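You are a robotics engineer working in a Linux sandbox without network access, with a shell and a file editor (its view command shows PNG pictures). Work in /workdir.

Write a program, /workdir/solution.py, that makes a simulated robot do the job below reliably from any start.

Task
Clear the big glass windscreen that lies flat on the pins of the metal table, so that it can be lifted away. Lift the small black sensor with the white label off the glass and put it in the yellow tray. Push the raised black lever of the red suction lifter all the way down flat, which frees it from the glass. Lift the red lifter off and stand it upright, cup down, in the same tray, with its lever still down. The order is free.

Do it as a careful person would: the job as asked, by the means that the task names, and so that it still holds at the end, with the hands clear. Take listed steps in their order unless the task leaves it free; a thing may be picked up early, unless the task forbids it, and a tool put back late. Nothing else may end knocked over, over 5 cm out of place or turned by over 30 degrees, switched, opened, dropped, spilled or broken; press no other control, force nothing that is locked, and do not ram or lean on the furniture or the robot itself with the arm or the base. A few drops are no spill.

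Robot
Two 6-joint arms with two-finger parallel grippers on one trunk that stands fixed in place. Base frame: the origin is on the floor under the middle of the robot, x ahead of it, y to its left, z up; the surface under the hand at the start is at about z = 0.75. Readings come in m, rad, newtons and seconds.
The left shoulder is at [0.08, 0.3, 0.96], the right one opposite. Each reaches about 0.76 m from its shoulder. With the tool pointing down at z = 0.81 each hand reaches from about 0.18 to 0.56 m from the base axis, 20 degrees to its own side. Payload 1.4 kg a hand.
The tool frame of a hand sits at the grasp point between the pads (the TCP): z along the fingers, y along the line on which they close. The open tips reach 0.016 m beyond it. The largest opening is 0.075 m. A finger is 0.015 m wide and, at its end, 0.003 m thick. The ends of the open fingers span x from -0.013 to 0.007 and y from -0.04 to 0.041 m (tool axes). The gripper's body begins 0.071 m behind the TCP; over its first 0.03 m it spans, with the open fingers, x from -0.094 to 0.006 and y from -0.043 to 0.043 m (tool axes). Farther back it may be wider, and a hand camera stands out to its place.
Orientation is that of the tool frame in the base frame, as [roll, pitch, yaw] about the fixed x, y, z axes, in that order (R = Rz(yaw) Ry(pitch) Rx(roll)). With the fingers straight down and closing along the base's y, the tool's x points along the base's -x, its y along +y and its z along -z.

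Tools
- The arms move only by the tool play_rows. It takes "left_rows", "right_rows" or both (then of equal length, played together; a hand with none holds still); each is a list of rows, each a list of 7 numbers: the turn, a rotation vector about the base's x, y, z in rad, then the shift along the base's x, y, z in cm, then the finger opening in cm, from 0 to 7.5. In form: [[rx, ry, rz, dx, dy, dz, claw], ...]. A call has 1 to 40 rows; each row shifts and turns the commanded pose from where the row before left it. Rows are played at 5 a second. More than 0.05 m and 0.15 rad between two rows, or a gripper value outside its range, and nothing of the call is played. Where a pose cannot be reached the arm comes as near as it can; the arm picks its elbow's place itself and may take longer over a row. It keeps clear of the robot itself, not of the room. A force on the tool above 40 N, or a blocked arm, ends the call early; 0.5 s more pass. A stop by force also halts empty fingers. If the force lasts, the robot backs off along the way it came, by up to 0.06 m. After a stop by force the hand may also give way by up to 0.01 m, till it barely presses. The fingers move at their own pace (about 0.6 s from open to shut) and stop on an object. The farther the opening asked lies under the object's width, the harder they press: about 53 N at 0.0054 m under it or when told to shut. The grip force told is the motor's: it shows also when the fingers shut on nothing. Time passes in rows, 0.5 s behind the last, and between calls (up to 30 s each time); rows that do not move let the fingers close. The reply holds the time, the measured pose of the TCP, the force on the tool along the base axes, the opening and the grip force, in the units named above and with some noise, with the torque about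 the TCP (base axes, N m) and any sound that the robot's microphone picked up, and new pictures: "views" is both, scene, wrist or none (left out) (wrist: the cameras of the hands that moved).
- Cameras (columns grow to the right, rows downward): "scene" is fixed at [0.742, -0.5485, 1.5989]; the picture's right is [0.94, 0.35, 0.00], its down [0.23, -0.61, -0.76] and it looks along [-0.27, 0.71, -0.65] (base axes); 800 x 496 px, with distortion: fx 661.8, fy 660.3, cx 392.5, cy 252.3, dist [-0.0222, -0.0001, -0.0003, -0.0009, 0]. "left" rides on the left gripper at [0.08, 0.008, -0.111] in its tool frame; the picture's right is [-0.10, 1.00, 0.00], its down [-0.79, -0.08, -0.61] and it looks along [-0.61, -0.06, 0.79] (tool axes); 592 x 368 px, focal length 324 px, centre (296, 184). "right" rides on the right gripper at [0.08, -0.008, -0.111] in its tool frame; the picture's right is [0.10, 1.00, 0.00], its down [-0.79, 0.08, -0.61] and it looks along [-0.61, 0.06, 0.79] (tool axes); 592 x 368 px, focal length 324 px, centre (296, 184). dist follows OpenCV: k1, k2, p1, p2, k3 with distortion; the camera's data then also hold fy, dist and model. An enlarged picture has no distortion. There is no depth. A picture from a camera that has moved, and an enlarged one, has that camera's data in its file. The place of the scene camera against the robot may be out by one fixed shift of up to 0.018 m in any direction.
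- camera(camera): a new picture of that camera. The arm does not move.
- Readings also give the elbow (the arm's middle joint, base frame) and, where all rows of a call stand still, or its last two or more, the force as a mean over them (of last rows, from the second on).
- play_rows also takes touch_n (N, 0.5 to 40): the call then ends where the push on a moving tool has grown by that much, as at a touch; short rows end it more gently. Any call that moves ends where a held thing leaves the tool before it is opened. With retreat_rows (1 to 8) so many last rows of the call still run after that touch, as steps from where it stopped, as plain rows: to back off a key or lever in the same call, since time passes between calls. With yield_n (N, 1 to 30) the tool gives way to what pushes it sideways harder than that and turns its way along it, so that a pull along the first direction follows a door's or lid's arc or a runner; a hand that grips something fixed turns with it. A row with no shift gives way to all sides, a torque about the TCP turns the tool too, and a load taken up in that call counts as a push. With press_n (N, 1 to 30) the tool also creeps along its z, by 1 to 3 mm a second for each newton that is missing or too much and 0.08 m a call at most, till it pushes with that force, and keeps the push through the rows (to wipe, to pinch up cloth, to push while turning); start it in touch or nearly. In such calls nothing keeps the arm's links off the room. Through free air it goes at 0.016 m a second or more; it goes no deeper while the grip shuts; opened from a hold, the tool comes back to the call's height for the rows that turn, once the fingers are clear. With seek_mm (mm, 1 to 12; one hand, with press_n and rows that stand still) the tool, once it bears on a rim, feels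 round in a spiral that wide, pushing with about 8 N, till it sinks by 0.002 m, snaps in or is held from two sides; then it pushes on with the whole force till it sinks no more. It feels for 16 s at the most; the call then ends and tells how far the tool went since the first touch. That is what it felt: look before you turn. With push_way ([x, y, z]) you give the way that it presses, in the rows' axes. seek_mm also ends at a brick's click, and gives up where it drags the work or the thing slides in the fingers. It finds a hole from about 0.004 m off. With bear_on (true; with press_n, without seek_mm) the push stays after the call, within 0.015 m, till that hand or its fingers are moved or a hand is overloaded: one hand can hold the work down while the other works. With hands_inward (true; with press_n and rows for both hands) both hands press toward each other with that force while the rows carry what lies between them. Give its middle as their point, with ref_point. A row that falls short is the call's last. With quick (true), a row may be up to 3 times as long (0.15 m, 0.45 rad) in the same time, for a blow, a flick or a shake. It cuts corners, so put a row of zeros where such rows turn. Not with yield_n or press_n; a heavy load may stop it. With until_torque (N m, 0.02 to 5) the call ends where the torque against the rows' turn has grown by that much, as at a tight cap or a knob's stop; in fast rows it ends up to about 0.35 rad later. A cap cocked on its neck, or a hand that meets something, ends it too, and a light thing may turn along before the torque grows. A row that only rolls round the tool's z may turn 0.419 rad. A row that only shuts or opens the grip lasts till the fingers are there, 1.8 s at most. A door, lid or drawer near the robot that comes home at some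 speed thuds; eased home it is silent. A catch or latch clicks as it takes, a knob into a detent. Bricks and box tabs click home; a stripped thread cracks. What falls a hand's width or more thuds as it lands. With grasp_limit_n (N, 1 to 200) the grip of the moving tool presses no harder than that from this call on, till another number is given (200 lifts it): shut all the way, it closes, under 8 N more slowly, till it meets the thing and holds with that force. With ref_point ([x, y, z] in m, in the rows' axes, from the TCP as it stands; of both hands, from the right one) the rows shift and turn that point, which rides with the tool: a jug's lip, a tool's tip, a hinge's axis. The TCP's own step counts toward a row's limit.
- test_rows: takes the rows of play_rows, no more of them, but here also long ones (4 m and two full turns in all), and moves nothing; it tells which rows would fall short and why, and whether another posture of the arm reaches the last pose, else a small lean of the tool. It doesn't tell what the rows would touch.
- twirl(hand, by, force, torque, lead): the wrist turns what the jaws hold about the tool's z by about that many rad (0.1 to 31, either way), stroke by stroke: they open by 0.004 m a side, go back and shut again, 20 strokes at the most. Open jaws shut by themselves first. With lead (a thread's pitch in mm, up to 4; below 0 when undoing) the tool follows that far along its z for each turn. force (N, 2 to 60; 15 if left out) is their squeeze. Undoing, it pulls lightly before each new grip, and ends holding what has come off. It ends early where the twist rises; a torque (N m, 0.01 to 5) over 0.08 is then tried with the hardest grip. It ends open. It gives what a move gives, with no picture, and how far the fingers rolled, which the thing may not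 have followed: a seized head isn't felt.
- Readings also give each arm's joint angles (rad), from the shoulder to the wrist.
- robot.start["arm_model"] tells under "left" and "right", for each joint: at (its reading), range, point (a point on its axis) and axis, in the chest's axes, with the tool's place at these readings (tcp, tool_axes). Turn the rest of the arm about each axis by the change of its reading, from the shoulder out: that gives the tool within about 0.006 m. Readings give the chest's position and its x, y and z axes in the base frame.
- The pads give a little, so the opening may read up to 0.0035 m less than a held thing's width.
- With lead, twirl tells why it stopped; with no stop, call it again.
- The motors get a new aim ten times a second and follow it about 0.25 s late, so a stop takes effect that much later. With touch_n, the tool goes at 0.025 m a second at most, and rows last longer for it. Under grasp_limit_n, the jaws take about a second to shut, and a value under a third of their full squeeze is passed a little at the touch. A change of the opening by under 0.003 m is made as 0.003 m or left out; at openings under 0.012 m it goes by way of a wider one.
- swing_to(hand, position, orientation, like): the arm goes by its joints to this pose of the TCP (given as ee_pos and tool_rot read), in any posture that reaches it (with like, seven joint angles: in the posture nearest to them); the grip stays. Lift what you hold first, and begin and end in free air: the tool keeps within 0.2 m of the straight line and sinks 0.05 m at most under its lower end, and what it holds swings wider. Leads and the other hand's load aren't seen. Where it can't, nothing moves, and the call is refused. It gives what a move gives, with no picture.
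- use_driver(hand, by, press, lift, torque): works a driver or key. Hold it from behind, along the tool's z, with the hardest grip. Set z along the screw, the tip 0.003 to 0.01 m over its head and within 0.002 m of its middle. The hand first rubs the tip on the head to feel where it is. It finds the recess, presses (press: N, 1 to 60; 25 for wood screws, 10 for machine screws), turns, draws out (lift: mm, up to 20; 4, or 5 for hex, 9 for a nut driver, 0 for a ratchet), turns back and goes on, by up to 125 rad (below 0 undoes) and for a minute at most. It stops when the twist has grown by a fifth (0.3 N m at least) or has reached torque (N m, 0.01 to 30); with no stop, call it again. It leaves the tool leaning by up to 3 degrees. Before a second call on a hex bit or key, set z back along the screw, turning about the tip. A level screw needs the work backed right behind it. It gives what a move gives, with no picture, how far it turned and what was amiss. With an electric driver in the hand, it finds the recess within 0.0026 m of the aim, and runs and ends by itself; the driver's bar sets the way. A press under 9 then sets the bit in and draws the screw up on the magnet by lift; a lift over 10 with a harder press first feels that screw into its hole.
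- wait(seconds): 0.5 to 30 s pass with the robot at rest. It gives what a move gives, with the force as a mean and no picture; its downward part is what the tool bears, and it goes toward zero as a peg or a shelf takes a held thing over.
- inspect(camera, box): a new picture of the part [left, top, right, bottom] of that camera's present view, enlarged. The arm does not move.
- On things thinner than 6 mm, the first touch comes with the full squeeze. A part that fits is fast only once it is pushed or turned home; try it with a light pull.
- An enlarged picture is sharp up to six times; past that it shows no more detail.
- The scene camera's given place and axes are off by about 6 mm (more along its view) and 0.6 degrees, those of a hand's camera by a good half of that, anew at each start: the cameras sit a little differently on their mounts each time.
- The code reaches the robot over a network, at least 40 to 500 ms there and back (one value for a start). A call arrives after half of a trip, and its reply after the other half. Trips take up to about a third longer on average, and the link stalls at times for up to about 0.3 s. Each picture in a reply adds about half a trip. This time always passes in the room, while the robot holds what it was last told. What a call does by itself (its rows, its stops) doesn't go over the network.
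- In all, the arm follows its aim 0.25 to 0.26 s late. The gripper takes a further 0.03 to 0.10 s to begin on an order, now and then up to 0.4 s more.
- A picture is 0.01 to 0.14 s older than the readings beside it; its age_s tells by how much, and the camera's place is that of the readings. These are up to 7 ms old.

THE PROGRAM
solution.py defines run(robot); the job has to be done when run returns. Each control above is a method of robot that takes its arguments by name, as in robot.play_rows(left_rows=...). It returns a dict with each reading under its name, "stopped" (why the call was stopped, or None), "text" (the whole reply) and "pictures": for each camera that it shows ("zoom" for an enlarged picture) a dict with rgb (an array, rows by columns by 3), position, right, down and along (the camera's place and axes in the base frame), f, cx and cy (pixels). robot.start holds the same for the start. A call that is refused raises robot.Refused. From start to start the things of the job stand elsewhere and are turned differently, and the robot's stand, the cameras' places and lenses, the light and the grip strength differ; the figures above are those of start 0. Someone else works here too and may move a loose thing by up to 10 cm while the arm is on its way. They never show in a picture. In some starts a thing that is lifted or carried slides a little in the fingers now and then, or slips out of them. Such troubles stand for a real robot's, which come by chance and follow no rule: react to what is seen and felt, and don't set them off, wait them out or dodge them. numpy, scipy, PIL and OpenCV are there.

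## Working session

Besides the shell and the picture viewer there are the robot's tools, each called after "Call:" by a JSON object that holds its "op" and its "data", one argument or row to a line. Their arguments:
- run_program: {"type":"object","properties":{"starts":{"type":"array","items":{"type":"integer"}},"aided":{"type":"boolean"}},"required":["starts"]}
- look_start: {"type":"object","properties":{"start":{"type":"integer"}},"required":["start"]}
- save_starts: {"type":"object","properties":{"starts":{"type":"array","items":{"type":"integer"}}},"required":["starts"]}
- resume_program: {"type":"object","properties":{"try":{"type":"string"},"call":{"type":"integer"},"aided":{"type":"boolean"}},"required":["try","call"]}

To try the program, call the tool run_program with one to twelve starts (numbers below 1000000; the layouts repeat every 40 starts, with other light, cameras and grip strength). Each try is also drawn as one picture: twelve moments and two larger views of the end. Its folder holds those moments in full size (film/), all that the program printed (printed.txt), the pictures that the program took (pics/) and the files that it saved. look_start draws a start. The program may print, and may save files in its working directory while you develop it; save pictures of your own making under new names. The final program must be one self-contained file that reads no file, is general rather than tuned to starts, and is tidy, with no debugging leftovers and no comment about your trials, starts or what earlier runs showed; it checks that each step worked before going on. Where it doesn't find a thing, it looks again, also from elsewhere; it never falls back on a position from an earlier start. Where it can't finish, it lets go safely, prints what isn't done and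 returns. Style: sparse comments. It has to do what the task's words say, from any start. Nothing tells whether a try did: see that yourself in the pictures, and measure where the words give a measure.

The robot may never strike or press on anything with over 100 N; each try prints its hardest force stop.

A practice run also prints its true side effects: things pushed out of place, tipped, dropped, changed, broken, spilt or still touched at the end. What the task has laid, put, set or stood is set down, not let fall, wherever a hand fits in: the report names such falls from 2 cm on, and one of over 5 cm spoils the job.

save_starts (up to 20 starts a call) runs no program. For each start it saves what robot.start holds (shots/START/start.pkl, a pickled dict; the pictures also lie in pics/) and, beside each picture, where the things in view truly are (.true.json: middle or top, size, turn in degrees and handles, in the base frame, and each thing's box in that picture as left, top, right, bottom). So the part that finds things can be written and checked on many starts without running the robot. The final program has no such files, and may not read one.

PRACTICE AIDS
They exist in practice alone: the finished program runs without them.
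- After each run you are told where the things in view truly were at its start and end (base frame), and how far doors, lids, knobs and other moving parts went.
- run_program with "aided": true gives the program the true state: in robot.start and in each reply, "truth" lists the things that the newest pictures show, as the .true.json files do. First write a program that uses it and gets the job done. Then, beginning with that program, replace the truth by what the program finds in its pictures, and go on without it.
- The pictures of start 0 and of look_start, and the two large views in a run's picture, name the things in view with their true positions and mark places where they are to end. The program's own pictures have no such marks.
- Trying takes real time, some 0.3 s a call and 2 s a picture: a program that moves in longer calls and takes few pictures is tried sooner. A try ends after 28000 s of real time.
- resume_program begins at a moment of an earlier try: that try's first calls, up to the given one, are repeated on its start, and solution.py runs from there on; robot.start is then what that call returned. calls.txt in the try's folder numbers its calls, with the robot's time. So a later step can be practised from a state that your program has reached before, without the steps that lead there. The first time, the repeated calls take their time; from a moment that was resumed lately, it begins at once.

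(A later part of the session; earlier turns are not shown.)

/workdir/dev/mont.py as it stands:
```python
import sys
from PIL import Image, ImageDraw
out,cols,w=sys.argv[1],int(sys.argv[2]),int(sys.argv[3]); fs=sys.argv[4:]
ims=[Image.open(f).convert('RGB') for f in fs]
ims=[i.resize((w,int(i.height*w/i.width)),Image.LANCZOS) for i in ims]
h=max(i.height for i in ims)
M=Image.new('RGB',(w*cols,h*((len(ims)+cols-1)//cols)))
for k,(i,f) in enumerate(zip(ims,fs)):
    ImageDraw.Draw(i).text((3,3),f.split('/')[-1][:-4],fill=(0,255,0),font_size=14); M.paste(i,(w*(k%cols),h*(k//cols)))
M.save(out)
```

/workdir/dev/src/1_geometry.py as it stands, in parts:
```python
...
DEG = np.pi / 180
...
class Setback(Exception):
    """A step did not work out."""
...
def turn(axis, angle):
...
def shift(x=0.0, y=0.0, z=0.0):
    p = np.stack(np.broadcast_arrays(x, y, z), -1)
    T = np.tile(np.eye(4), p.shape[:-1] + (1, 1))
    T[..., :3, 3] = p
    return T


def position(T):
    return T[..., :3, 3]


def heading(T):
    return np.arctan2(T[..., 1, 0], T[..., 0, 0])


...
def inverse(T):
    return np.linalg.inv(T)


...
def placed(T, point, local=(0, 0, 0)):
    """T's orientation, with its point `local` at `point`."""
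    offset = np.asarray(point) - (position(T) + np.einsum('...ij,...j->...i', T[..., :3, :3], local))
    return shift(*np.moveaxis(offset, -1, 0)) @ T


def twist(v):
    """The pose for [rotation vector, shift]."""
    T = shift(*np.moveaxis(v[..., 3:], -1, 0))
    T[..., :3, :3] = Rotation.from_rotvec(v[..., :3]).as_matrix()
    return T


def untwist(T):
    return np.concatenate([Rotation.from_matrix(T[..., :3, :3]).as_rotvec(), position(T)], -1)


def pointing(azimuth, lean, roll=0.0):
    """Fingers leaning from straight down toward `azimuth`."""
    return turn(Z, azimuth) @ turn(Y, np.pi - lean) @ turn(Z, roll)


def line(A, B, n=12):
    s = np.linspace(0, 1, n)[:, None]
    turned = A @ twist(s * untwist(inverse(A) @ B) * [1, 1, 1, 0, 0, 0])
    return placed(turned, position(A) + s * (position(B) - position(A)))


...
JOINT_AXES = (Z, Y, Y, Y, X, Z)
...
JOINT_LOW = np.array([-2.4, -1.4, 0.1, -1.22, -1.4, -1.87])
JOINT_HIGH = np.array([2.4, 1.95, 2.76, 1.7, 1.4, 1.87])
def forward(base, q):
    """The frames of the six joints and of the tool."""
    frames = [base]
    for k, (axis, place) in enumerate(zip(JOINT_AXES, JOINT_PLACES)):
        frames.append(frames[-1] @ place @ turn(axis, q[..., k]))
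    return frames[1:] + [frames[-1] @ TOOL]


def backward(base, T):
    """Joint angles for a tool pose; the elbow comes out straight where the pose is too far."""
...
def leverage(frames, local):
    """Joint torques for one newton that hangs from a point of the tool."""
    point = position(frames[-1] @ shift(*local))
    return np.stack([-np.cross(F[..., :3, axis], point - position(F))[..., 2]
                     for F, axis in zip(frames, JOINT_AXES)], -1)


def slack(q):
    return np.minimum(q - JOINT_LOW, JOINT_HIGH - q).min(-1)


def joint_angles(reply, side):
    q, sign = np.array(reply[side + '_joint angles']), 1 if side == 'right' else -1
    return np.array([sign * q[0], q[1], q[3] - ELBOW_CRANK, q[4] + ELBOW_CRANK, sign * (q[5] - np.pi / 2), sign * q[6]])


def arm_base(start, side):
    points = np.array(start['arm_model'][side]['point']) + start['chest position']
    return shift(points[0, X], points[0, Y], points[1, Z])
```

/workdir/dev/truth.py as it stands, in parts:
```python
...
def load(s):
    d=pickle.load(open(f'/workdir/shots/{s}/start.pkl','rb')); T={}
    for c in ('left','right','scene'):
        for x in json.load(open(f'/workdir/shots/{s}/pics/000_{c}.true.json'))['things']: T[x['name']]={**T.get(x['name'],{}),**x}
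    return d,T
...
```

View /workdir/dev/m.png

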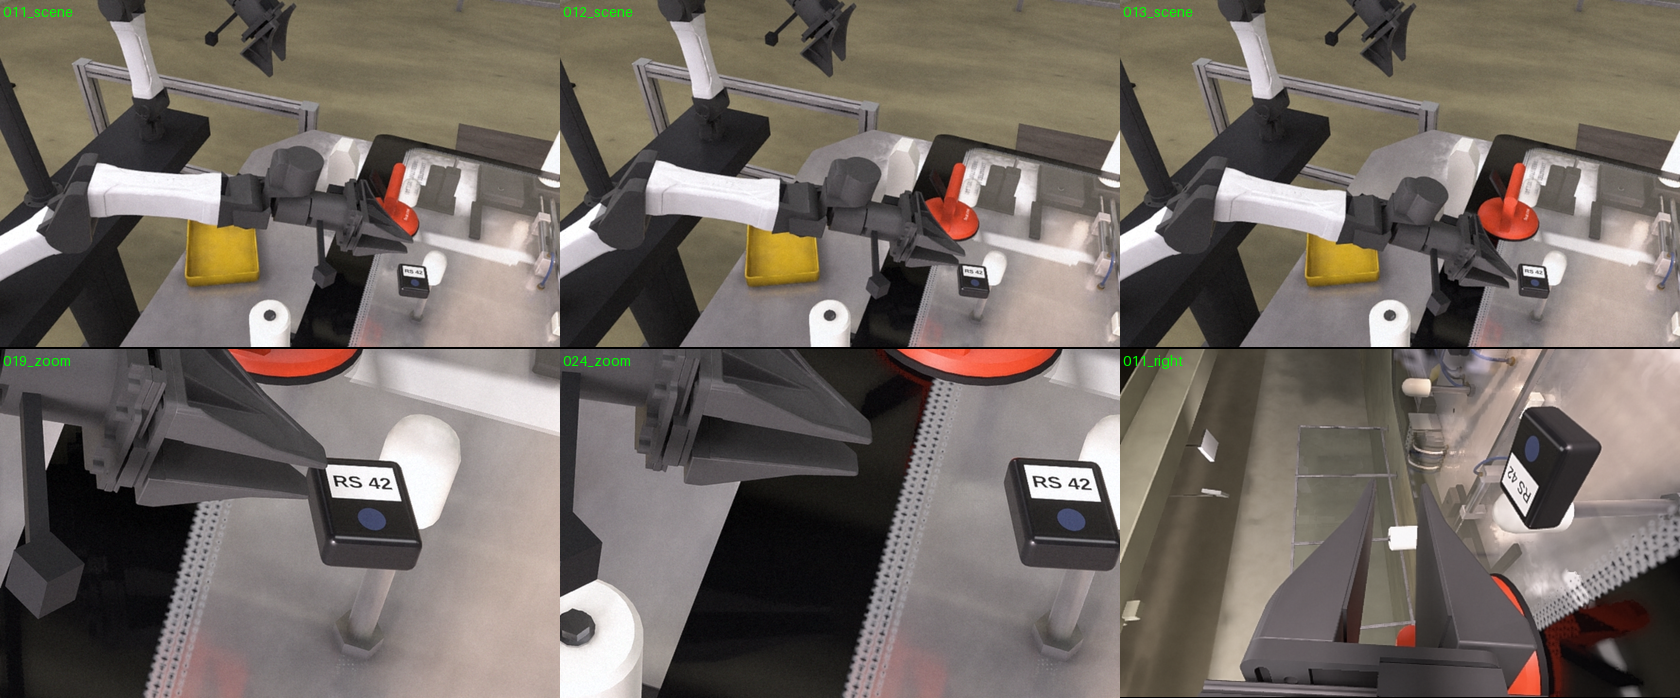

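```bash
cd /workdir; cat > dev/src/3_belief.py <<'EOF'


# ---------------------------------------------------------------- what is known of the robot and the things

SIDES = ('left', 'right')
HAND_WEIGHT, HAND_MIDDLE = 11.0, (-0.044, 0, -0.105)
FLEX = np.array([0, 0, 0, 0.014, 0.024, 0])


class Belief:
    """A Kalman filter over the errors of the arms and cameras and the poses of the things."""

    def __init__(self, start):
        arm = np.r_[np.array([1, 1.2, 1.6, 4.5, 2.2, 2.6]) * DEG, [0.03] * 3, [0.45 * DEG] * 3, [0.0035] * 3]
        spreads = dict(left=arm, right=arm, scene=np.r_[[0.6 * DEG] * 3, [0.011] * 3])
        spreads.update({name: np.ones(6) for name in ('station', 'lifter', 'sensor', 'tray')})
        ends = np.cumsum([len(s) for s in spreads.values()])
        self.part = {name: slice(end - len(s), end) for (name, s), end in zip(spreads.items(), ends)}
        self.x = np.zeros(ends[-1])
        self.P = np.diag(np.concatenate(list(spreads.values())) ** 2)
        self.anchor = {}
        self.base = {side: arm_base(start, side) for side in SIDES}

    def droop(self, side, q, load):
        frames = forward(self.base[side], q)
        return FLEX * (HAND_WEIGHT * leverage(frames, HAND_MIDDLE) + load * leverage(frames, (0, 0, 0)))

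    def frames(self, side, q, load=0.0, x=None):
        """Where the links truly are at the readings q."""
        error = (self.x if x is None else x)[..., self.part[side]]
        base = shift(*np.moveaxis(error[..., 6:9], -1, 0)) @ self.base[side]
        return forward(base, q + error[..., :6] + self.droop(side, q, load))

    def readings(self, side, T, load=0.0):
        """The joint readings at which the tool truly has the pose T."""
        error = self.x[self.part[side]]
        q = backward(shift(*error[6:9]) @ self.base[side], T)
        straight = q[..., 2] < 0.2
        q = q - error[:6] - self.droop(side, q - error[:6], load)
        q[straight, 2] = 0
        return q
EOF
cat > dev/src/4_arm.py <<'EOF'


# ---------------------------------------------------------------- one soft arm

STIFFNESS = np.array([80, 80, 80, 12, 10, 10.0])
FRICTION = np.array([0.2, 0.6, 0.5, 0.4, 0.35, 0.4]) * DEG
OPEN = 0.075


class Arm:
    def __init__(self, robot, side, belief):
        self.robot, self.side, self.belief = robot, side, belief
        self.base = belief.base[side]
        self.note(robot.start)
        self.goal, self.aim = self.q.copy(), self.q.copy()
        self.way, self.trim = np.zeros(6), np.zeros(6)
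        self.claw, self.load, self.heard = OPEN, 0.0, ''

    def note(self, reply):
        self.q = joint_angles(reply, self.side)
        self.width = reply[self.side + '_gripper_width']

    def tool(self, q=None):
        return self.belief.frames(self.side, self.q if q is None else q, self.load)[-1]

    def solve(self, T):
        return self.belief.readings(self.side, T, self.load)

    def anchor(self):
        """Rows are steps from the commanded pose; this pins that pose down."""
        T = forward(self.base, self.aim)[-1]
        self.note(self.robot.swing_to(hand=self.side, position=position(T).tolist(),
                                      orientation=Rotation.from_matrix(T[:3, :3]).as_euler('xyz').tolist()))

    def send(self, aims, rest=1):
        aims = np.vstack([self.aim, np.clip(aims, JOINT_LOW - 0.03, JOINT_HIGH + 0.03)])
        T = forward(self.base, aims)[-1]
        parts = 1 + np.maximum(np.linalg.norm(np.diff(position(T), axis=0), axis=1) // 0.045,
                               np.abs(np.diff(aims, axis=0)).sum(1) // 0.145).astype(int)
        aims = np.vstack([aims[:1]] + [np.linspace(a, b, n + 1)[1:] for a, b, n in zip(aims, aims[1:], parts)])
        T = forward(self.base, np.vstack([aims] + [aims[-1]] * rest))[-1]
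        rows = np.c_[untwist(T[1:] @ inverse(T[:-1]))[:, :3], 100 * np.diff(position(T), axis=0),
                     np.full(len(T) - 1, 100 * self.claw)]
        for batch in np.array_split(rows, 1 + (len(rows) - 1) // 40):
            reply = self.robot.play_rows(**{self.side + '_rows': batch.tolist()})
            self.note(reply)
            self.heard += ''.join(text for text in reply['text'].split('\n') if text.startswith('heard'))
            if reply['stopped']:
                self.goal, self.aim = self.q.copy(), self.q.copy()
                self.anchor()
                raise Setback(f'the {self.side} arm was stopped: {reply["stopped"]}')
        self.aim = aims[-1]

    def aims(self, path, force):
        """Commands that make up for the load and for the force that the fingers are to exert."""
        frames = forward(self.base, path)
        torque = -self.load * leverage(frames, (0, 0, 0))
        for k, (F, axis) in enumerate(zip(frames, JOINT_AXES)):
            torque[:, k] += (np.cross(F[:, :3, axis], position(frames[-1]) - position(F)) * force).sum(-1)
        return path + torque / STIFFNESS + self.trim

    def follow(self, path, pace=0.035, force=(0, 0, 0), rest=1):
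        """Runs smoothly through joint readings, at about `pace` metres a row."""
        path = np.vstack([self.goal, path])
        steps = np.linalg.norm(np.diff(position(forward(self.base, path)[-1]), axis=0), axis=1)
        along = np.r_[0, np.cumsum(np.maximum(steps, 0.3 * np.abs(np.diff(path, axis=0)).max(1)) + 1e-9)]
        speed = np.ones(int(along[-1] / pace) + 3)
        speed[0], speed[-2:] = 0.5, (0.6, 0.25)
        marks = np.r_[0, np.cumsum(speed)] * along[-1] / speed.sum()
        path = np.stack([np.interp(marks, along, joint) for joint in path.T], 1)
        ways = []
        for step in np.diff(path, axis=0):
            self.way = np.clip(self.way + step / 0.002, -1, 1)
            ways.append(self.way)
        self.goal = path[-1]
        self.send(self.aims(path[1:], force) + FRICTION * ways, rest)

    def miss(self):
        return position(self.tool()) - position(self.tool(self.goal))

    def settle(self, within=0.002, tries=4):
        for _ in range(tries):
            if np.linalg.norm(self.miss()) < within:
                break
            error = self.goal - self.q
            way = np.where(np.abs(error) > 0.0015, np.sign(error), self.way)
            self.trim = np.clip(self.trim + np.where(way * self.way > 0, 0.9, 0.3) * error, -0.07, 0.07)
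            self.way = way
            self.send(self.aims(self.goal[None], (0, 0, 0)) + FRICTION * way)

    def slide(self, T, pace=0.012, force=(0, 0, 0)):
        """Moves the tool straight to T."""
        path = self.solve(line(self.tool(self.goal), T))[1:]
        if slack(path).min() < 0:
            raise Setback(f'the {self.side} arm cannot reach along its way')
        self.follow(path, pace, force)

    def grip(self, claw):
        self.claw = claw
        self.send(self.aim[None], rest=3)
EOF
cat > dev/e7.py <<'EOF'
import pickle
np.set_printoptions(precision=3,suppress=True,linewidth=200)
CAL={'right':([0.89,0.79,-0.97,-3.6,-0.74,0.28],[-7.2,-9.6,0.3]),'left':([-0.6,1.3,-2,6.7,-1.1,0.28],[24,3.4,-8])}
LOG=[]
def run(robot):
    b=Belief(robot.start)
    for s in SIDES: b.x[b.part[s]][:9]=np.r_[np.array(CAL[s][0])*DEG,np.array(CAL[s][1])/1000]
    L,R=Arm(robot,'left',b),Arm(robot,'right',b); S={'tag':'','r':None}
    note=Arm.note
    def logged(s,r):
        q0=s.q; note(s,r); S['r']=r
    Arm.note=logged
    send=Arm.send
    def send2(s,*a,**k):
        q0=s.q; send(s,*a,**k); LOG.append(dict(side=s.side,tag=S['tag'],c=s.aim.copy(),q=s.q,q0=q0,goal=s.goal.copy(),way=s.way.copy(),load=s.load,trim=s.trim.copy(),n=len(a[0]),r=S['r']))
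    Arm.send=send2
    def say(a,tag):
        t={t['name']:t for t in S['r']['truth']}
        print(tag,'miss',(1000*a.miss()).round(0),'el %.2f'%a.q[2],a.width,t['red lifter lever']['now'],t['suction lifter']['centre'],t['rain sensor']['centre'],t['rain sensor']['yaw'],a.heard)
    def go(a,T): a.trim*=0; q=a.solve(T); assert slack(q)>0,q; a.follow(q,0.03)
    try:
        for g in(L,R):
            y=g.base[1,3]; go(g,placed(pointing(0,5*DEG),[0.38,y,1.0])); g.anchor(); go(g,placed(pointing(0,45*DEG),[0.42,y,1.14]))
        O=pointing(32*DEG,72*DEG,-100*DEG); tip=np.array([-0.002,0.003,0.015])
        if (O[:3,:3]@tip)[2]>(O[:3,:3]@(tip*[1,-1,1]))[2]: tip[1]*=-1
        P=np.array([0.784,-0.043,0.991]); u=np.array([np.cos(20*DEG),np.sin(20*DEG),0]); R.claw=0; S['tag']='drag'
        at=lambda k,z:placed(O,P-k*u+[0,0,z],tip)
        go(R,at(0.15,0.1)); go(R,at(0.06,0.04))
        R.slide(at(0.016,0.015)); say(R,'hover0'); R.settle(); say(R,'hover'); robot.camera(camera='right')
        R.slide(at(0.016,0),0.005,(0,0,-2)); say(R,'down')
        robot.inspect(camera='scene',box=[440,330,680,480])
        for k in(0.01,0.03,0.06,0.1): R.slide(at(0.016+k,0),0.005,(0,0,-2)); say(R,'drag')
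        robot.inspect(camera='scene',box=[380,330,620,480])
        R.slide(at(0.116,0.05)); say(R,'up'); S['tag']=''
        go(R,placed(pointing(0,50*DEG),[0.45,-0.3,1.15]))
    except (Setback,AssertionError) as e: print('fail',e)
    try:
        RL=shift(0.72,0.1011,0.9568)@turn(X,-5.8*DEG)
        O=pointing(-20*DEG,53*DEG,90*DEG); tip=np.array([-0.002,0,0.015]); L.claw=0; S['tag']='lever'
        go(L,RL@placed(O,[-0.1,0.02,0.17],tip))
        L.slide(RL@placed(O,[-0.032,0,0.108],tip)); say(L,'hover0'); L.settle(); say(L,'hover')
        for a in np.array([52,42,30,15,0])*DEG:
            p=[-0.056*np.cos(a)+0.003*np.sin(a),0,0.0354+0.056*np.sin(a)+0.003*np.cos(a)]
            L.slide(RL@placed(O,p,tip),0.005,3*np.array([-np.sin(a),0,-np.cos(a)])); say(L,'push')
        L.slide(RL@placed(O,[-0.08,0,0.1],tip))
        O=pointing(0,60*DEG,90*DEG)@turn(Y,-18*DEG); loc=np.array([-0.003,0,-0.002]); L.claw=0.048
        G=RL@placed(O,[0,0,0.0858],loc); print(heading(G@turn(Y,-np.pi/2))/DEG,L.solve(G))
        L.slide(G@shift(z=-0.05)); L.slide(G); say(L,'at0'); L.settle(); say(L,'at'); L.grip(0); say(L,'grip')
        S['tag']='load'; L.load=3.0
        L.slide(shift(-0.01,0,0.02)@G,0.005); say(L,'lift'); L.slide(shift(-0.03,0,0.05)@G,0.01); say(L,'lift'); L.settle(); say(L,'lift'); print(L.trim/DEG)
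        G=RL@turn(X,5.8*DEG)@inverse(RL)@G
        L.slide(placed(G,[0.6,0.15,1.17],loc),0.02)
        rng=np.random.default_rng(0)
        for k in range(16):
            p=[rng.uniform(0.3,0.6),rng.uniform(0.1,0.4),rng.uniform(1.16,1.22)]
            T=placed(turn(Z,rng.uniform(-0.6,0.3))@G,p,loc)
            if slack(L.solve(T))>0.1: go(L,T); L.settle(tries=1)
        go(L,placed(G,[0.42,0.1,1.15],loc)); robot.camera(camera='left')
        for z in(0.95,0.89,0.86,0.845):
            L.slide(placed(turn(Z,-0.2)@G,[0.37,0.085,z],loc),0.02); say(L,'low0'); L.settle(); say(L,'low'); robot.camera(camera='left')
        L.load=0; L.trim*=0; L.slide(L.tool(L.goal)@shift()); say(L,'unload'); L.grip(0.048); say(L,'open'); L.slide(L.tool(L.goal)@shift(z=-0.05)); say(L,'back'); robot.camera(camera='scene')
    except (Setback,AssertionError) as e: print('fail',e)
    S['tag']='free'; rng=np.random.default_rng(1)
    for k in range(30):
        T=placed(pointing(rng.uniform(-0.5,0.3),rng.uniform(20,70)*DEG,rng.uniform(-1.6,1.6)),[rng.uniform(0.35,0.72),rng.uniform(-0.55,-0.25),rng.uniform(1.12,1.22)])
        if slack(R.solve(T))>0.1:
            go(R,T); m=[np.linalg.norm(R.miss())]
            for i in range(3): R.settle(tries=1); m.append(np.linalg.norm(R.miss()))
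            print(np.round(1000*np.array(m),1),end='')
    pickle.dump([robot.start]+LOG,open('log.pkl','wb'))
EOF
cat dev/src/1_geometry.py dev/src/3_belief.py dev/src/4_arm.py dev/e7.py > solution.py
```

```text
(no output)
```

Call:
{"op": "run_program", "data": {
  "starts": [0],
  "aided": true
}}

```text
start 0: the program ran to its end; ended at 169 s after 69 calls; force stops 0; side effects: lifter is still touched; picture: runs/010_start0/film.png
truly, at the start (base frame, m): rain sensor middle [0.784, -0.043, 0.98], turned 12.0 degrees; kit tray top [0.369, 0.077, 0.754], turned -63.0 degrees; red lifter lever middle [0.704, 0.106, 1.014], turned to 51.9 degrees (shut 0.0, open 52.0); suction lifter middle [0.72, 0.106, 1.005], turned -90.0 degrees; near stop roller middle [0.594, -0.19, 0.901], turned to 0.0 degrees (shut 0.0, open 360.0); kit tray middle [0.369, 0.077, 0.767], turned -63.0 degrees; far stop roller middle [0.594, -0.56, 0.901], turned to 0.0 degrees (shut 0.0, open 360.0)
truly, at the end (base frame, m): rain sensor middle [0.784, -0.043, 0.979], turned 12.0 degrees; kit tray top [0.369, 0.077, 0.754], turned -63.0 degrees; red lifter lever middle [0.679, 0.107, 0.997], turned to -0.0 degrees (shut 0.0, open 52.0); suction lifter middle [0.706, 0.108, 1.007], turned -89.0 degrees; near stop roller middle [0.594, -0.19, 0.901], turned to 0.0 degrees (shut 0.0, open 360.0); glass feeler middle [0.84, 0.42, 0.88], slid to 0.0108 (shut 0.0, open 0.025); kit tray middle [0.369, 0.077, 0.767], turned -63.0 degrees
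truly, parts that move: red lifter lever turns from 0 (shut) to 52 (open) degrees: 51.9 at the start, -0 to 51.9 on the way, -0 at the end; near stop roller turns from 0 (shut) to 360 (open) degrees: 0 at the start, 0 to 0 on the way, 0 at the end; far stop roller turns from 0 (shut) to 360 (open) degrees: 0 at the start, 0 to 0 on the way, 0 at the end; glass feeler slides from 0 (shut) to 25 (open) mm: 10.8 at the start, 10.8 to 10.8 on the way, 10.8 at the end
hover0 miss [-1.  2.  2.] el 0.37 0.0 51.9 [0.72, 0.106, 1.005] [0.784, -0.043, 0.98] 12.0 
hover miss [-1. -0. -1.] el 0.39 0.0 51.9 [0.72, 0.106, 1.005] [0.784, -0.043, 0.98] 12.0 
down miss [-3. -2. -6.] el 0.45 0.0 51.9 [0.72, 0.106, 1.005] [0.784, -0.043, 0.98] 12.0 
drag miss [ -0.   0. -12.] el 0.59 0.0 51.9 [0.72, 0.106, 1.005] [0.784, -0.043, 0.98] 12.0 
drag miss [  0.   0. -12.] el 0.82 0.0 51.9 [0.72, 0.106, 1.005] [0.784, -0.043, 0.98] 12.0 
drag miss [ -0.   0. -18.] el 1.07 0.0 51.9 [0.72, 0.106, 1.005] [0.784, -0.043, 0.98] 12.0 
drag miss [ -2.  -1. -24.] el 1.35 0.0 51.9 [0.72, 0.106, 1.005] [0.784, -0.043, 0.98] 12.0 
up miss [ 2. -1. -6.] el 1.24 0.0 51.9 [0.72, 0.106, 1.005] [0.784, -0.043, 0.98] 12.0 
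hover0 miss [ 1. -2.  2.] el 0.78 0.0 51.9 [0.72, 0.106, 1.005] [0.784, -0.043, 0.98] 12.0 
hover miss [ 0. -0. -1.] el 0.77 0.0 51.9 [0.72, 0.106, 1.005] [0.784, -0.043, 0.98] 12.0 
push miss [-2. -0. 13.] el 0.90 0.0 50.5 [0.72, 0.106, 1.005] [0.784, -0.043, 0.98] 12.0 
push miss [ 0. -1. 14.] el 0.97 0.0 46.0 [0.72, 0.106, 1.005] [0.784, -0.043, 0.98] 12.0 
push miss [ -8.   3. -18.] el 1.08 0.0 0.1 [0.72, 0.106, 1.005] [0.784, -0.043, 0.98] 12.0 heard: click
push miss [ -2.   3. -13.] el 1.15 0.0 -0.0 [0.72, 0.106, 1.005] [0.784, -0.043, 0.98] 12.0 heard: click
push miss [ 3.  3. -0.] el 1.20 0.0 -0.0 [0.72, 0.106, 1.005] [0.784, -0.043, 0.98] 12.0 heard: click
-23.345469599566098 [-0.33   0.733  0.795  0.377  0.08   1.313]
at0 miss [-0.  0.  1.] el 0.80 0.0485 -0.0 [0.72, 0.106, 1.005] [0.784, -0.043, 0.98] 12.0 heard: click
at miss [-0.  0.  1.] el 0.80 0.0485 -0.0 [0.72, 0.106, 1.005] [0.784, -0.043, 0.98] 12.0 heard: click
grip miss [-1.  0.  1.] el 0.79 0.0216 -0.0 [0.72, 0.106, 1.005] [0.784, -0.043, 0.98] 12.0 heard: click
fail the left arm was stopped: stopped in row 9 (left hand): the arm was blocked; the commanded pose is now the measured one
[7.  3.2 0.8 0.8][4.7 6.5 2.5 2.7][6.8 0.7 0.7 0.7][5.2 4.5 1.8 1.8][4.9 5.2 2.6 3. ][6.  5.5 1.8 1.8][7.4 4.7 4.1 1.8][2.5 4.2 2.6 1.4][5.1 5.4 2.2 2. ]
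```

```bash
cd /workdir; python3 dev/mont.py dev/m.png 3 560 $(ls runs/010_start0/pics/*_zoom.png) $(ls runs/010_start0/pics/*_right.png | sed -n 2p); cat runs/010_start0/calls.txt | cut -c1-250 | sed -n 30,42p; cat > dev/k6.py <<'EOF'
exec(open('dev/src/1_geometry.py').read())
import pickle,sys
np.set_printoptions(precision=2,suppress=True,linewidth=200)
L=pickle.load(open(sys.argv[1]+'/log.pkl','rb')); st=L[0]
for e in L[1:]:
    s=e['side']; r=e['r']
    if e['tag'] in sys.argv[2:]: print(s[0],e['tag'],e['n'],'q',e['q'],'c-q',(e['c']-e['q'])/DEG,'way',e['way'].round().astype(int),'moved',(e['q']-e['q0'])/DEG,r[s+'_force'])
EOF
python3 dev/k6.py runs/010_start0 drag free | cut -c1-220
```

```text
30 80.9 s play_rows
31 83.3 s play_rows
32 85.5 s play_rows
33 88.0 s play_rows
34 89.6 s play_rows
35 92.5 s play_rows
36 93.2 s swing_to
37 97.6 s play_rows
38 98.6 s play_rows
39 99.5 s play_rows
40 105.3 s play_rows
41 106.3 s play_rows
42 107.2 s play_rows
r drag 21 q [ 0.34  0.41  1.3   0.23 -0.18 -1.81] c-q [ 0.28  0.78  0.09 -0.36 -0.13 -0.34] way [ 1  1  1 -1 -1 -1] moved [  18.51   27.5     7.51  -62.62  -12.72 -104.85] [1.2, 0.0, 2.5]
r drag 7 q [ 0.34  0.83  0.86  0.27 -0.18 -1.81] c-q [-0.03  1.07 -1.16 -0.52 -0.07 -0.38] way [ 0  1 -1  1 -1 -1] moved [  0.    24.01 -25.5    2.41  -0.17   0.  ] [-7.6, -2.6, -2.2]
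r drag 14 q [ 0.34  1.14  0.37  0.43 -0.18 -1.81] c-q [-0.15  0.69 -0.13 -0.25  0.01 -0.28] way [ 0  1 -1  1 -1 -1] moved [  0.    17.7  -27.9    9.28  -0.11  -0.11] [-7.1, -1.5, -0.1]
r drag 1 q [ 0.34  1.14  0.39  0.41 -0.17 -1.81] c-q [ 0.01  0.77  0.18 -0.27  0.24  0.39] way [ 0  1  1 -1  1  1] moved [-0.23  0.    0.8  -0.97  0.57  0.17] [-5.9, -2.1, 0.3]
r drag 1 q [ 0.35  1.14  0.38  0.42 -0.18 -1.81] c-q [-0.02  0.56 -0.32  0.23 -0.24  0.11] way [ 1  1 -1  1 -1  1] moved [ 0.34  0.29 -0.63  0.4  -0.29  0.23] [-4.4, -0.5, -0.1]
r drag 1 q [ 0.34  1.13  0.39  0.41 -0.18 -1.82] c-q [-0.25 -0.18 -0.29  0.56 -0.18 -0.14] way [-1 -1  1  1 -1 -1] moved [-0.23 -0.52  1.03 -0.4   0.   -0.63] [10.5, 3.9, 0.6]
r drag 6 q [ 0.34  1.13  0.45  0.39 -0.18 -1.81] c-q [-0.14  1.13  0.71 -0.53  0.06  0.09] way [-1 -1  1 -1 -1 -1] moved [-0.11 -0.46  3.5  -1.09 -0.29  0.23] [-1.6, 0.2, 2.5]
r drag 12 q [ 0.34  1.07  0.59  0.3  -0.19 -1.81] c-q [-0.11 -0.35  1.5   0.76  0.62 -0.07] way [-1 -1  1 -1 -1 -1] moved [ 0.   -3.04  7.91 -5.5  -0.52  0.17] [6.3, 1.9, 1.6]
r drag 16 q [ 0.34  0.96  0.82  0.18 -0.19 -1.81] c-q [-0.06 -0.42  1.33  1.37  0.57 -0.04] way [-1 -1  1 -1 -1 -1] moved [ 0.   -6.7  12.95 -6.65  0.11  0.  ] [6.9, 3.0, 0.8]
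r drag 18 q [ 0.34  0.82  1.07  0.08 -0.19 -1.82] c-q [-0.09 -0.79  1.3   0.68  0.41  0.29] way [ 0 -1  1 -1  0 -1] moved [ 0.11 -7.56 14.5  -5.9   0.29 -0.29] [5.7, 1.5, -0.2]
r drag 19 q [ 0.34  0.67  1.35 -0.03 -0.18 -1.82] c-q [ 0.04 -1.02  0.89  0.15  0.37  0.36] way [ 0 -1  1 -1  0 -1] moved [ 0.   -8.59 15.76 -6.07  0.23  0.  ] [4.7, 1.2, 0.1]
r drag 7 q [ 0.34  0.6   1.24  0.11 -0.18 -1.82] c-q [ 0.16 -1.21 -0.37  0.43  0.36 -0.1 ] way [ 0 -1 -1  1  0 -1] moved [-0.11 -4.41 -6.3   7.91  0.06  0.  ] [0.1, 0.4, -3.5]
r free 10 q [-0.4   0.23  0.96  0.97 -0.13 -0.72] c-q [-0.63 -0.   -0.62  0.04 -0.18 -0.23] way [-1  1 -1 -1 -1 -1] moved [-24.29  15.53 -10.43 -13.41  -9.63 -42.28] [-0.6, 1.8, -0.7]
r free 1 q [-0.41  0.23  0.96  0.98 -0.12 -0.72] c-q [-0.51 -0.98 -0.85  0.74  0.23  0.51] way [-1 -1 -1  1  1  1] moved [-0.52 -0.4   0.11  0.23  0.34  0.11] [0.5, 0.3, -1.0]
r free 1 q [-0.41  0.22  0.96  0.98 -0.12 -0.72] c-q [-0.55 -0.88 -1.06  0.81 -0.41  0.56] way [-1 -1 -1  1 -1  1] moved [ 0.11 -0.29  0.    0.11 -0.11  0.  ] [-0.1, 0.3, -1.1]
r free 13 q [-0.21 -0.26  1.6   0.76 -0.32  0.35] c-q [-0.06 -0.32 -0.96  1.13 -0.24  0.38] way [ 1 -1  1 -1 -1  1] moved [ 11.4  -27.85  36.38 -12.61 -11.    60.91] [0.5, -1.5, 1.8]
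r free 1 q [-0.21 -0.26  1.59  0.77 -0.32  0.35] c-q [-0.31  0.44 -2.    1.81  0.49  0.35] way [-1  1 -1  1  1  1] moved [-0.23  0.52 -0.4   0.57  0.    0.  ] [-2.7, 0.6, -2.4]
r free 1 q [-0.21 -0.26  1.57  0.78 -0.31  0.35] c-q [-0.34 -0.43 -1.75  1.86  0.29  0.33] way [-1 -1 -1  1  1  1] moved [ 0.   -0.4  -1.2   0.8   0.29  0.  ] [-0.2, 0.7, -2.4]
r free 1 q [-0.21 -0.26  1.57  0.79 -0.31  0.35] c-q [-0.6   0.71 -0.94  1.48 -0.35  0.14] way [-1  1  1  1 -1  1] moved [ 0.23  0.11  0.23  0.52 -0.11  0.17] [0.7, 0.1, 1.4]
r free 7 q [-0.41  0.12  1.11  1.16 -0.45  0.59] c-q [-0.66  0.82 -2.13  1.69 -0.39  0.25] way [-1  1 -1  1 -1  1] moved [-11.52  21.89 -26.7   21.31  -7.79  13.81] [-3.0, 1.9, -3.4]
r free 1 q [-0.42  0.13  1.08  1.18 -0.45  0.58] c-q [-0.56  0.73 -1.88  1.58 -0.37 -0.19] way [-1  1 -1  1 -1 -1] moved [-0.52  0.29 -1.72  1.26 -0.06 -0.4 ] [-3.9, 1.7, -3.6]
r free 6 q [-0.42 -0.01  1.29  0.85 -0.32  0.53] c-q [-0.7  -0.38 -0.78  0.85  0.12 -0.13] way [-1 -1  1 -1  1 -1] moved [  0.11  -7.68  12.32 -18.96   7.39  -3.09] [3.1, -0.9, 3.0]
r free 1 q [-0.43 -0.01  1.29  0.86 -0.32  0.54] c-q [-0.74  0.77 -1.94  1.57 -0.41  0.35] way [-1  1 -1  1 -1  1] moved [-0.4   0.11 -0.23  0.46 -0.23  0.4 ] [-3.0, 2.6, -3.3]
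r free 1 q [-0.43  0.    1.27  0.87 -0.32  0.53] c-q [-0.72  0.58 -1.97  1.89 -0.41 -0.38] way [-1  1 -1  1 -1 -1] moved [-0.11  0.29 -0.92  0.4   0.   -0.11] [-2.0, 2.4, -3.2]
r free 24 q [-0.37  0.35  0.8   1.31 -0.27 -1.67] c-q [-0.28 -0.19  0.05 -0.01 -0.45 -0.19] way [ 1  1 -1  1  1 -1] moved [   3.21   20.11  -26.87   25.44    3.32 -125.99] [-4.2, 0.8, -3.5]
r free 1 q [-0.38  0.34  0.82  1.29 -0.28 -1.66] c-q [-0.54 -1.11  0.12  0.22 -0.36  0.27] way [-1 -1  1 -1 -1  1] moved [-0.29 -0.52  1.09 -1.15 -1.03  0.4 ] [2.0, -1.0, 1.5]
r free 1 q [-0.38  0.34  0.81  1.31 -0.27 -1.67] c-q [-0.54 -1.36 -0.35  0.09 -0.22 -0.19] way [-1 -1 -1  1  1 -1] moved [-0.17  0.   -0.69  1.15  0.63 -0.4 ] [-0.4, 1.1, -2.5]
r free 1 q [-0.38  0.33  0.82  1.3  -0.29 -1.66] c-q [-0.56 -0.8   0.12 -0.03 -0.36  0.39] way [-1 -1  1 -1 -1  1] moved [ 0.   -0.8   0.57 -0.8  -0.69  0.29] [4.8, -0.8, 4.0]
r free 13 q [-0.11  0.61  0.52  1.02  0.01 -0.66] c-q [-0.09  0.2  -0.92  0.89  0.38  0.51] way [ 1  1 -1 -1  1  1] moved [ 15.7   15.93 -16.9  -16.04  17.07  57.12] [2.2, -0.4, 2.7]
r free 1 q [-0.11  0.61  0.52  1.04  0.01 -0.66] c-q [-0.35 -1.12 -1.13  0.93  0.29  0.44] way [-1 -1 -1  1  1  1] moved [-0.23  0.   -0.17  1.15  0.11  0.17] [0.6, -0.8, -1.8]
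r free 1 q [-0.11  0.6   0.51  1.05  0.01 -0.66] c-q [-0.4  -1.13 -0.67  0.66  0.21  0.27] way [-1 -1 -1  1  1  1] moved [ 0.   -0.34 -0.69  0.4   0.    0.11] [2.7, 0.7, 1.5]
r free 9 q [-0.4   0.23  0.6   1.45 -0.31 -0.17] c-q [-0.81 -0.11 -1.56  1.39 -0.44  0.6 ] way [-1 -1  1  1 -1  1] moved [-16.5  -21.2    5.39  23.38 -18.39  27.67] [1.4, 0.7, -1.0]
r free 1 q [-0.41  0.24  0.59  1.46 -0.31 -0.17] c-q [-0.78  0.89 -2.26  1.7  -0.18  0.27] way [-1  1 -1  1 -1  1] moved [-0.57  0.34 -0.92  0.57 -0.34  0.52] [-3.3, 2.2, -4.7]
r free 1 q [-0.41  0.24  0.58  1.47 -0.31 -0.18] c-q [-0.47  0.96 -2.89  1.85  0.37 -0.05] way [-1  1 -1  1  1 -1] moved [-0.34  0.06 -0.4   0.23  0.23 -0.57] [1.6, 0.0, 2.2]
r free 1 q [-0.41  0.24  0.57  1.47 -0.31 -0.16] c-q [-0.32  0.92 -3.1   1.9   0.22  0.14] way [ 1  1 -1  1  1  1] moved [ 0.34  0.11 -0.46  0.11  0.17  0.69] [-1.2, -0.7, -3.9]
r free 13 q [-0.12 -0.22  1.59  0.6   0.23  0.9 ] c-q [ 0.03 -0.32 -0.4   0.6   0.57  0.85] way [ 1 -1  1 -1  1  1] moved [ 16.56 -26.07  58.5  -49.62  30.6   60.79] [3.0, -0.4, 1.7]
r free 1 q [-0.12 -0.21  1.59  0.61  0.24  0.91] c-q [-0.24  0.67 -1.67  1.58  0.25  0.74] way [-1  1 -1  1  1  1] moved [-0.17  0.29  0.    0.11  0.52  0.52] [-1.3, 0.1, -1.5]
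r free 1 q [-0.12 -0.2   1.57  0.62  0.23  0.91] c-q [-0.24  0.26 -1.45  1.57  0.15  0.56] way [-1  1 -1  1 -1  1] moved [ 0.    0.4  -1.03  0.8  -0.69  0.11] [-2.3, 0.9, -2.9]
r free 1 q [-0.12 -0.21  1.58  0.62  0.24  0.9 ] c-q [-0.23 -0.78 -0.52  1.64  0.28  0.34] way [-1 -1  1  1  1 -1] moved [ 0.   -0.29  0.11  0.    0.69 -0.63] [2.8, -0.2, 1.5]
r free 23 q [ 0.29  0.39  0.7   1.39  0.36 -1.19] c-q [ 0.23 -0.66  0.78 -0.11  0.38 -0.16] way [ 1  1 -1  1  1 -1] moved [  23.49   34.38  -50.19   44.06    7.22 -119.52] [-4.8, -1.8, -4.1]
r free 1 q [ 0.29  0.38  0.73  1.37  0.36 -1.19] c-q [ 0.38 -1.44  0.55  0.02  0.53  0.6 ] way [ 1 -1  1 -1  1  1] moved [-0.11 -0.8   1.6  -1.09 -0.11  0.11] [-1.1, -0.8, -1.9]
r free 1 q [ 0.29  0.37  0.71  1.39  0.36 -1.19] c-q [ 0.28 -1.67  0.66 -0.1   0.66  0.72] way [ 1 -1 -1  1  1  1] moved [ 0.23 -0.17 -1.2   1.09  0.    0.  ] [-1.6, -1.0, -2.6]
r free 1 q [ 0.29  0.36  0.73  1.38  0.36 -1.18] c-q [ 0.2  -1.3   0.83 -0.36  0.68  0.55] way [ 1 -1  1 -1  1  1] moved [ 0.   -0.63  1.09 -0.69  0.11  0.29] [8.4, 3.1, 6.8]
```

View /workdir/dev/m.png

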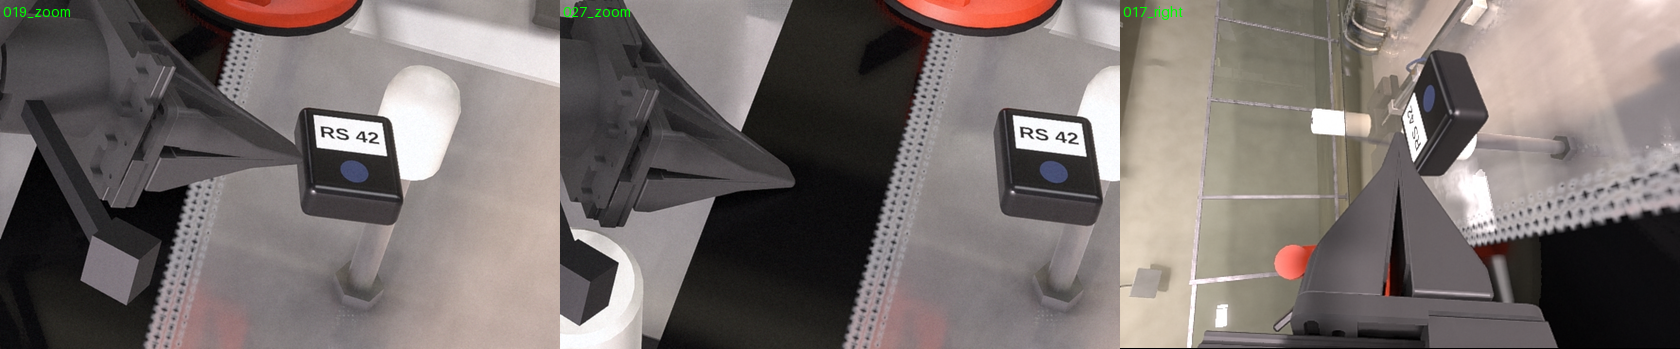

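```bash
cd /workdir; cat > dev/k7.py <<'EOF'
exec(open('dev/src/1_geometry.py').read())
import pickle,sys
np.set_printoptions(precision=2,suppress=True,linewidth=200)
L=pickle.load(open(sys.argv[1]+'/log.pkl','rb')); st=L[0]; side=sys.argv[2]
E=[e for e in L[1:] if e['side']==side][1:]
E=[e for e in E if e['tag'] in('free','') or (e['tag']=='drag' and e['n'] in(21,7,14,1))]
B=arm_base(st,side); c=np.array([e['c'] for e in E]); q=np.array([e['q'] for e in E]); w=np.array([e['way'] for e in E]); mv=np.abs(q-np.array([e['q0'] for e in E]))>0.002
F=forward(B,q); T=forward(B,c)[-1]
G=[leverage(F,p) for p in((0,0,0),(0.1,0,0),(0,0.1,0),(0,0,-0.1))]; K=np.array([80,80,80,12,10,10.])
def res(x,use):
    x=x*use
    cc=backward(B,shift(*x[3:6])@T@twist(np.r_[x[:3],0,0,0]))
    g=(x[12]*G[0]+x[13]*(G[1]-G[0])+x[14]*(G[2]-G[0])+x[15]*(G[3]-G[0]))/K
    return np.r_[((cc-q-w*x[6:12]+g-x[16:22]-x[22:28]*q)*mv).ravel()/DEG,x*1e-3]
for name,idx in(('fric',[]),('desync',range(6)),('grav',range(12,16)),('offs',range(16,22)),('spring',range(16,28)),('desync+grav',[*range(6),*range(12,16)])):
    use=np.zeros(28); use[6:12]=1; use[list(idx)]=1
    o=least_squares(res,np.zeros(28),args=(use,)); r=o.fun[:-28].reshape(-1,6); x=o.x*use
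    print(name,np.sqrt((r**2).sum(0)/mv.sum(0)),'rot',x[:3]/DEG,'d',x[3:6]*1000,'fr',x[6:12]/DEG,'g',x[12:16],x[16:22]/DEG,x[22:28]/DEG)
EOF
python3 dev/k7.py runs/010_start0 right; python3 dev/k6.py runs/010_start0 lever '' | cut -c1-200 | head -24
```

```text
fric [0.3  0.47 1.12 0.88 0.22 0.22] rot [0. 0. 0.] d [ 0.  0. -0.] fr [0.36 0.63 0.62 0.62 0.24 0.32] g [ 0. -0.  0.  0.] [-0.  0.  0. -0. -0.  0.] [-0. -0. -0.  0.  0. -0.]
desync [0.28 0.54 0.56 0.4  0.32 0.2 ] rot [-0.37 -0.03 -0.13] d [-0.09  1.05 -2.43] fr [0.36 0.62 0.34 0.37 0.2  0.29] g [0. 0. 0. 0.] [0. 0. 0. 0. 0. 0.] [0. 0. 0. 0. 0. 0.]
grav [0.3  0.49 1.   0.67 0.42 0.25] rot [0. 0. 0.] d [-0.  0.  0.] fr [0.36 0.64 0.56 0.43 0.32 0.32] g [ 1.95 -0.48 -0.02  5.85] [0. 0. 0. 0. 0. 0.] [0. 0. 0. 0. 0. 0.]
offs [0.21 0.46 0.88 0.7  0.22 0.19] rot [ 0.  0. -0.] d [ 0.  0. -0.] fr [0.3  0.63 0.43 0.39 0.24 0.28] g [ 0.  0. -0. -0.] [-0.23 -0.13 -0.71  0.58  0.    0.12] [-0.  0. -0.  0. -0.  0.]
spring [0.11 0.45 0.84 0.69 0.17 0.18] rot [-0. -0. -0.] d [0. 0. 0.] fr [0.19 0.64 0.48 0.39 0.17 0.28] g [-0.  0. -0. -0.] [-0.16 -0.09 -0.07  0.31  0.08  0.15] [ 0.68 -0.17 -0.65  0.28  0.66  0.06]
desync+grav [0.29 0.47 0.47 0.35 0.39 0.25] rot [-0.42 -0.09  0.03] d [-0.83  1.53 -1.26] fr [0.37 0.6  0.33 0.32 0.29 0.25] g [ 1.42 -0.72  0.83  4.18] [-0.  0.  0. -0. -0.  0.] [-0. -0. -0.  0.  0. -0.]
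l  7 q [ 0.    0.17  1.28  1.5   0.02 -0.02] c-q [ 0.09 -0.76  0.01 -0.2   0.22 -0.3 ] way [ 1 -1 -1  1  1 -1] moved [  0.29 -17.07  -6.3   12.72   0.8   -1.26] [1.6, 0.8, -0.9]
l  8 q [-0.01 -0.18  1.22  1.19  0.   -0.02] c-q [-0.01 -0.19 -0.07 -0.7  -0.07  0.12] way [-1 -1 -1 -1 -1 -1] moved [ -0.4  -19.94  -3.84 -17.59  -0.92  -0.23] [-0.6, -0.3, -1.2]
r  7 q [0.01 0.3  1.15 1.68 0.02 0.02] c-q [ 0.28 -0.81 -0.3   0.18  0.14  0.34] way [ 1 -1 -1  1  1  1] moved [  0.86  -9.74 -13.69  21.72   0.8    1.6 ] [0.7, -0.5, -1.9]
r  7 q [ 0.02 -0.07  1.17  1.32  0.04  0.02] c-q [ 0.07 -0.59 -0.31 -0.42  0.08  0.01] way [ 1 -1  1 -1  1  0] moved [  0.52 -21.03   1.32 -20.4    1.32  -0.4 ] [-0.2, -0.7, -1.1]
r  21 q [ 0.02 -0.04  1.14  1.21  0.04  0.02] c-q [-0.45 -0.02 -1.04  1.    0.22  0.22] way [-1 -1 -1  1  1  1] moved [-18.28 -36.33  -5.5   62.68  12.72 105.2 ] [1.9, 1.6, 1.4]
l lever 17 q [-0.35  0.32  0.97  0.76  0.07  1.49] c-q [-0.23  1.01 -1.11  0.    0.03  0.21] way [-1  1 -1 -1  1  1] moved [-19.6   28.53 -13.87 -24.58   3.95  86.4 ] [-3.6, 0.7, -1.7]
l lever 10 q [-0.35  0.61  0.78  0.66  0.07  1.49] c-q [-0.2   0.71 -0.67  0.15 -0.29  0.01] way [-1  1 -1 -1  0  1] moved [ -0.11  16.79 -11.29  -5.79   0.06   0.  ] [-1.3, 0.4, 0.5]
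l lever 1 q [-0.35  0.61  0.77  0.67  0.06  1.48] c-q [-0.08  0.52 -0.48  0.54 -0.12 -0.13] way [-1  1 -1  1 -1 -1] moved [-0.11  0.29 -0.34  0.57 -0.8  -0.57] [-8.2, 3.6, -2.9]
l lever 10 q [-0.36  0.58  0.9   0.55  0.05  1.47] c-q [-0.3   1.26  1.14  3.11  0.61 -0.48] way [-1 -1  1 -1 -1 -1] moved [-0.4  -2.18  7.62 -6.88 -0.4  -0.52] [4.3, -1.1, 6.5]
l lever 7 q [-0.36  0.55  0.97  0.5   0.05  1.47] c-q [-0.25  1.09  1.91  3.41  0.73 -0.63] way [-1 -1  1 -1 -1 -1] moved [-0.4  -1.6   3.9  -2.69 -0.46 -0.11] [-0.4, 0.6, 3.7]
l lever 7 q [-0.37  0.54  1.08  0.5   0.05  1.46] c-q [-0.32  0.14  0.75  0.47  0.15 -0.61] way [-1 -1  1 -1 -1 -1] moved [-0.29 -0.57  6.02  0.    0.17 -0.29] [0.8, -0.1, 0.4]
l lever 8 q [-0.37  0.53  1.15  0.42  0.04  1.46] c-q [-0.43 -0.11  1.29  1.8   0.1  -0.61] way [-1 -1  1 -1 -1 -1] moved [-0.23 -0.74  4.3  -5.04 -0.4  -0.23] [5.5, -1.2, 2.5]
l lever 6 q [-0.38  0.52  1.2   0.34  0.03  1.46] c-q [-0.45  0.35  1.96  2.65  0.3  -0.65] way [-1 -1  1 -1 -1 -1] moved [-0.17 -0.46  2.69 -4.47 -0.57 -0.06] [6.1, -1.0, 3.8]
l lever 8 q [-0.39  0.41  1.12  0.54  0.03  1.46] c-q [-0.38 -1.52  0.33 -0.16 -0.13 -0.41] way [-1 -1 -1  1 -1 -1] moved [-0.52 -5.9  -4.7  11.4  -0.23  0.17] [-0.2, -0.1, -2.0]
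l lever 7 q [-0.32  0.52  1.05  0.33  0.09  1.32] c-q [ 0.05  0.49 -0.19 -0.53  0.03 -0.46] way [ 1  1 -1 -1  1 -1] moved [  3.72   6.19  -3.9  -11.63   3.5   -8.19] [-6.9, 2.1, -2.6]
l lever 9 q [-0.33  0.73  0.8   0.37  0.08  1.31] c-q [-0.2   0.83 -0.75  0.71 -0.31 -0.22] way [-1  1 -1  1 -1 -1] moved [ -0.52  11.97 -14.5    2.29  -0.69  -0.4 ] [-8.0, 2.3, -3.2]
l lever 1 q [-0.33  0.73  0.79  0.38  0.07  1.31] c-q [-0.08  0.83 -0.64  0.37 -0.03 -0.22] way [-1  1 -1  1 -1 -1] moved [-0.11  0.   -0.11  0.34 -0.29  0.  ] [-4.0, 1.4, -0.5]
```

```bash
cd /workdir; python3 - <<'EOF'
import pickle
L=pickle.load(open('runs/010_start0/log.pkl','rb'))
e=[e for e in L[1:] if e['tag']=='lever'][-1]
open('dev/e8.py','w').write(f'''
np.set_printoptions(precision=2,suppress=True,linewidth=200)
def run(robot):
    B=shift(0.06,0.3,0.96); c=np.array({e['c'].tolist()}); T=forward(B,c)[-1]; z0=None
    for k in range(14):
        r=robot.play_rows(left_rows=[[0,0,0,-0.1,0,0.5,0]]*2); T=shift(-0.002,0,0.01)@T
        q=joint_angles(r,'left'); t={{t['name']:t for t in r['truth']}}['suction lifter']
        print(k,'c-q',(backward(B,T)-q)/DEG,'lag',1000*(position(T)-r['left_ee_pos']),r['left_force'],t['centre'],t['tilt'],t['foot_top_z'],r['stopped'])
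        if r['stopped']: print(r['text']); T=forward(B,q)[-1]
    r=robot.wait(seconds=5);q=joint_angles(r,'left'); print('c-q',(backward(B,T)-q)/DEG,r['left_force'])
    robot.camera(camera='scene')
''')
EOF
cat dev/src/1_geometry.py dev/e8.py > solution.py
```

```text
(no output)
```

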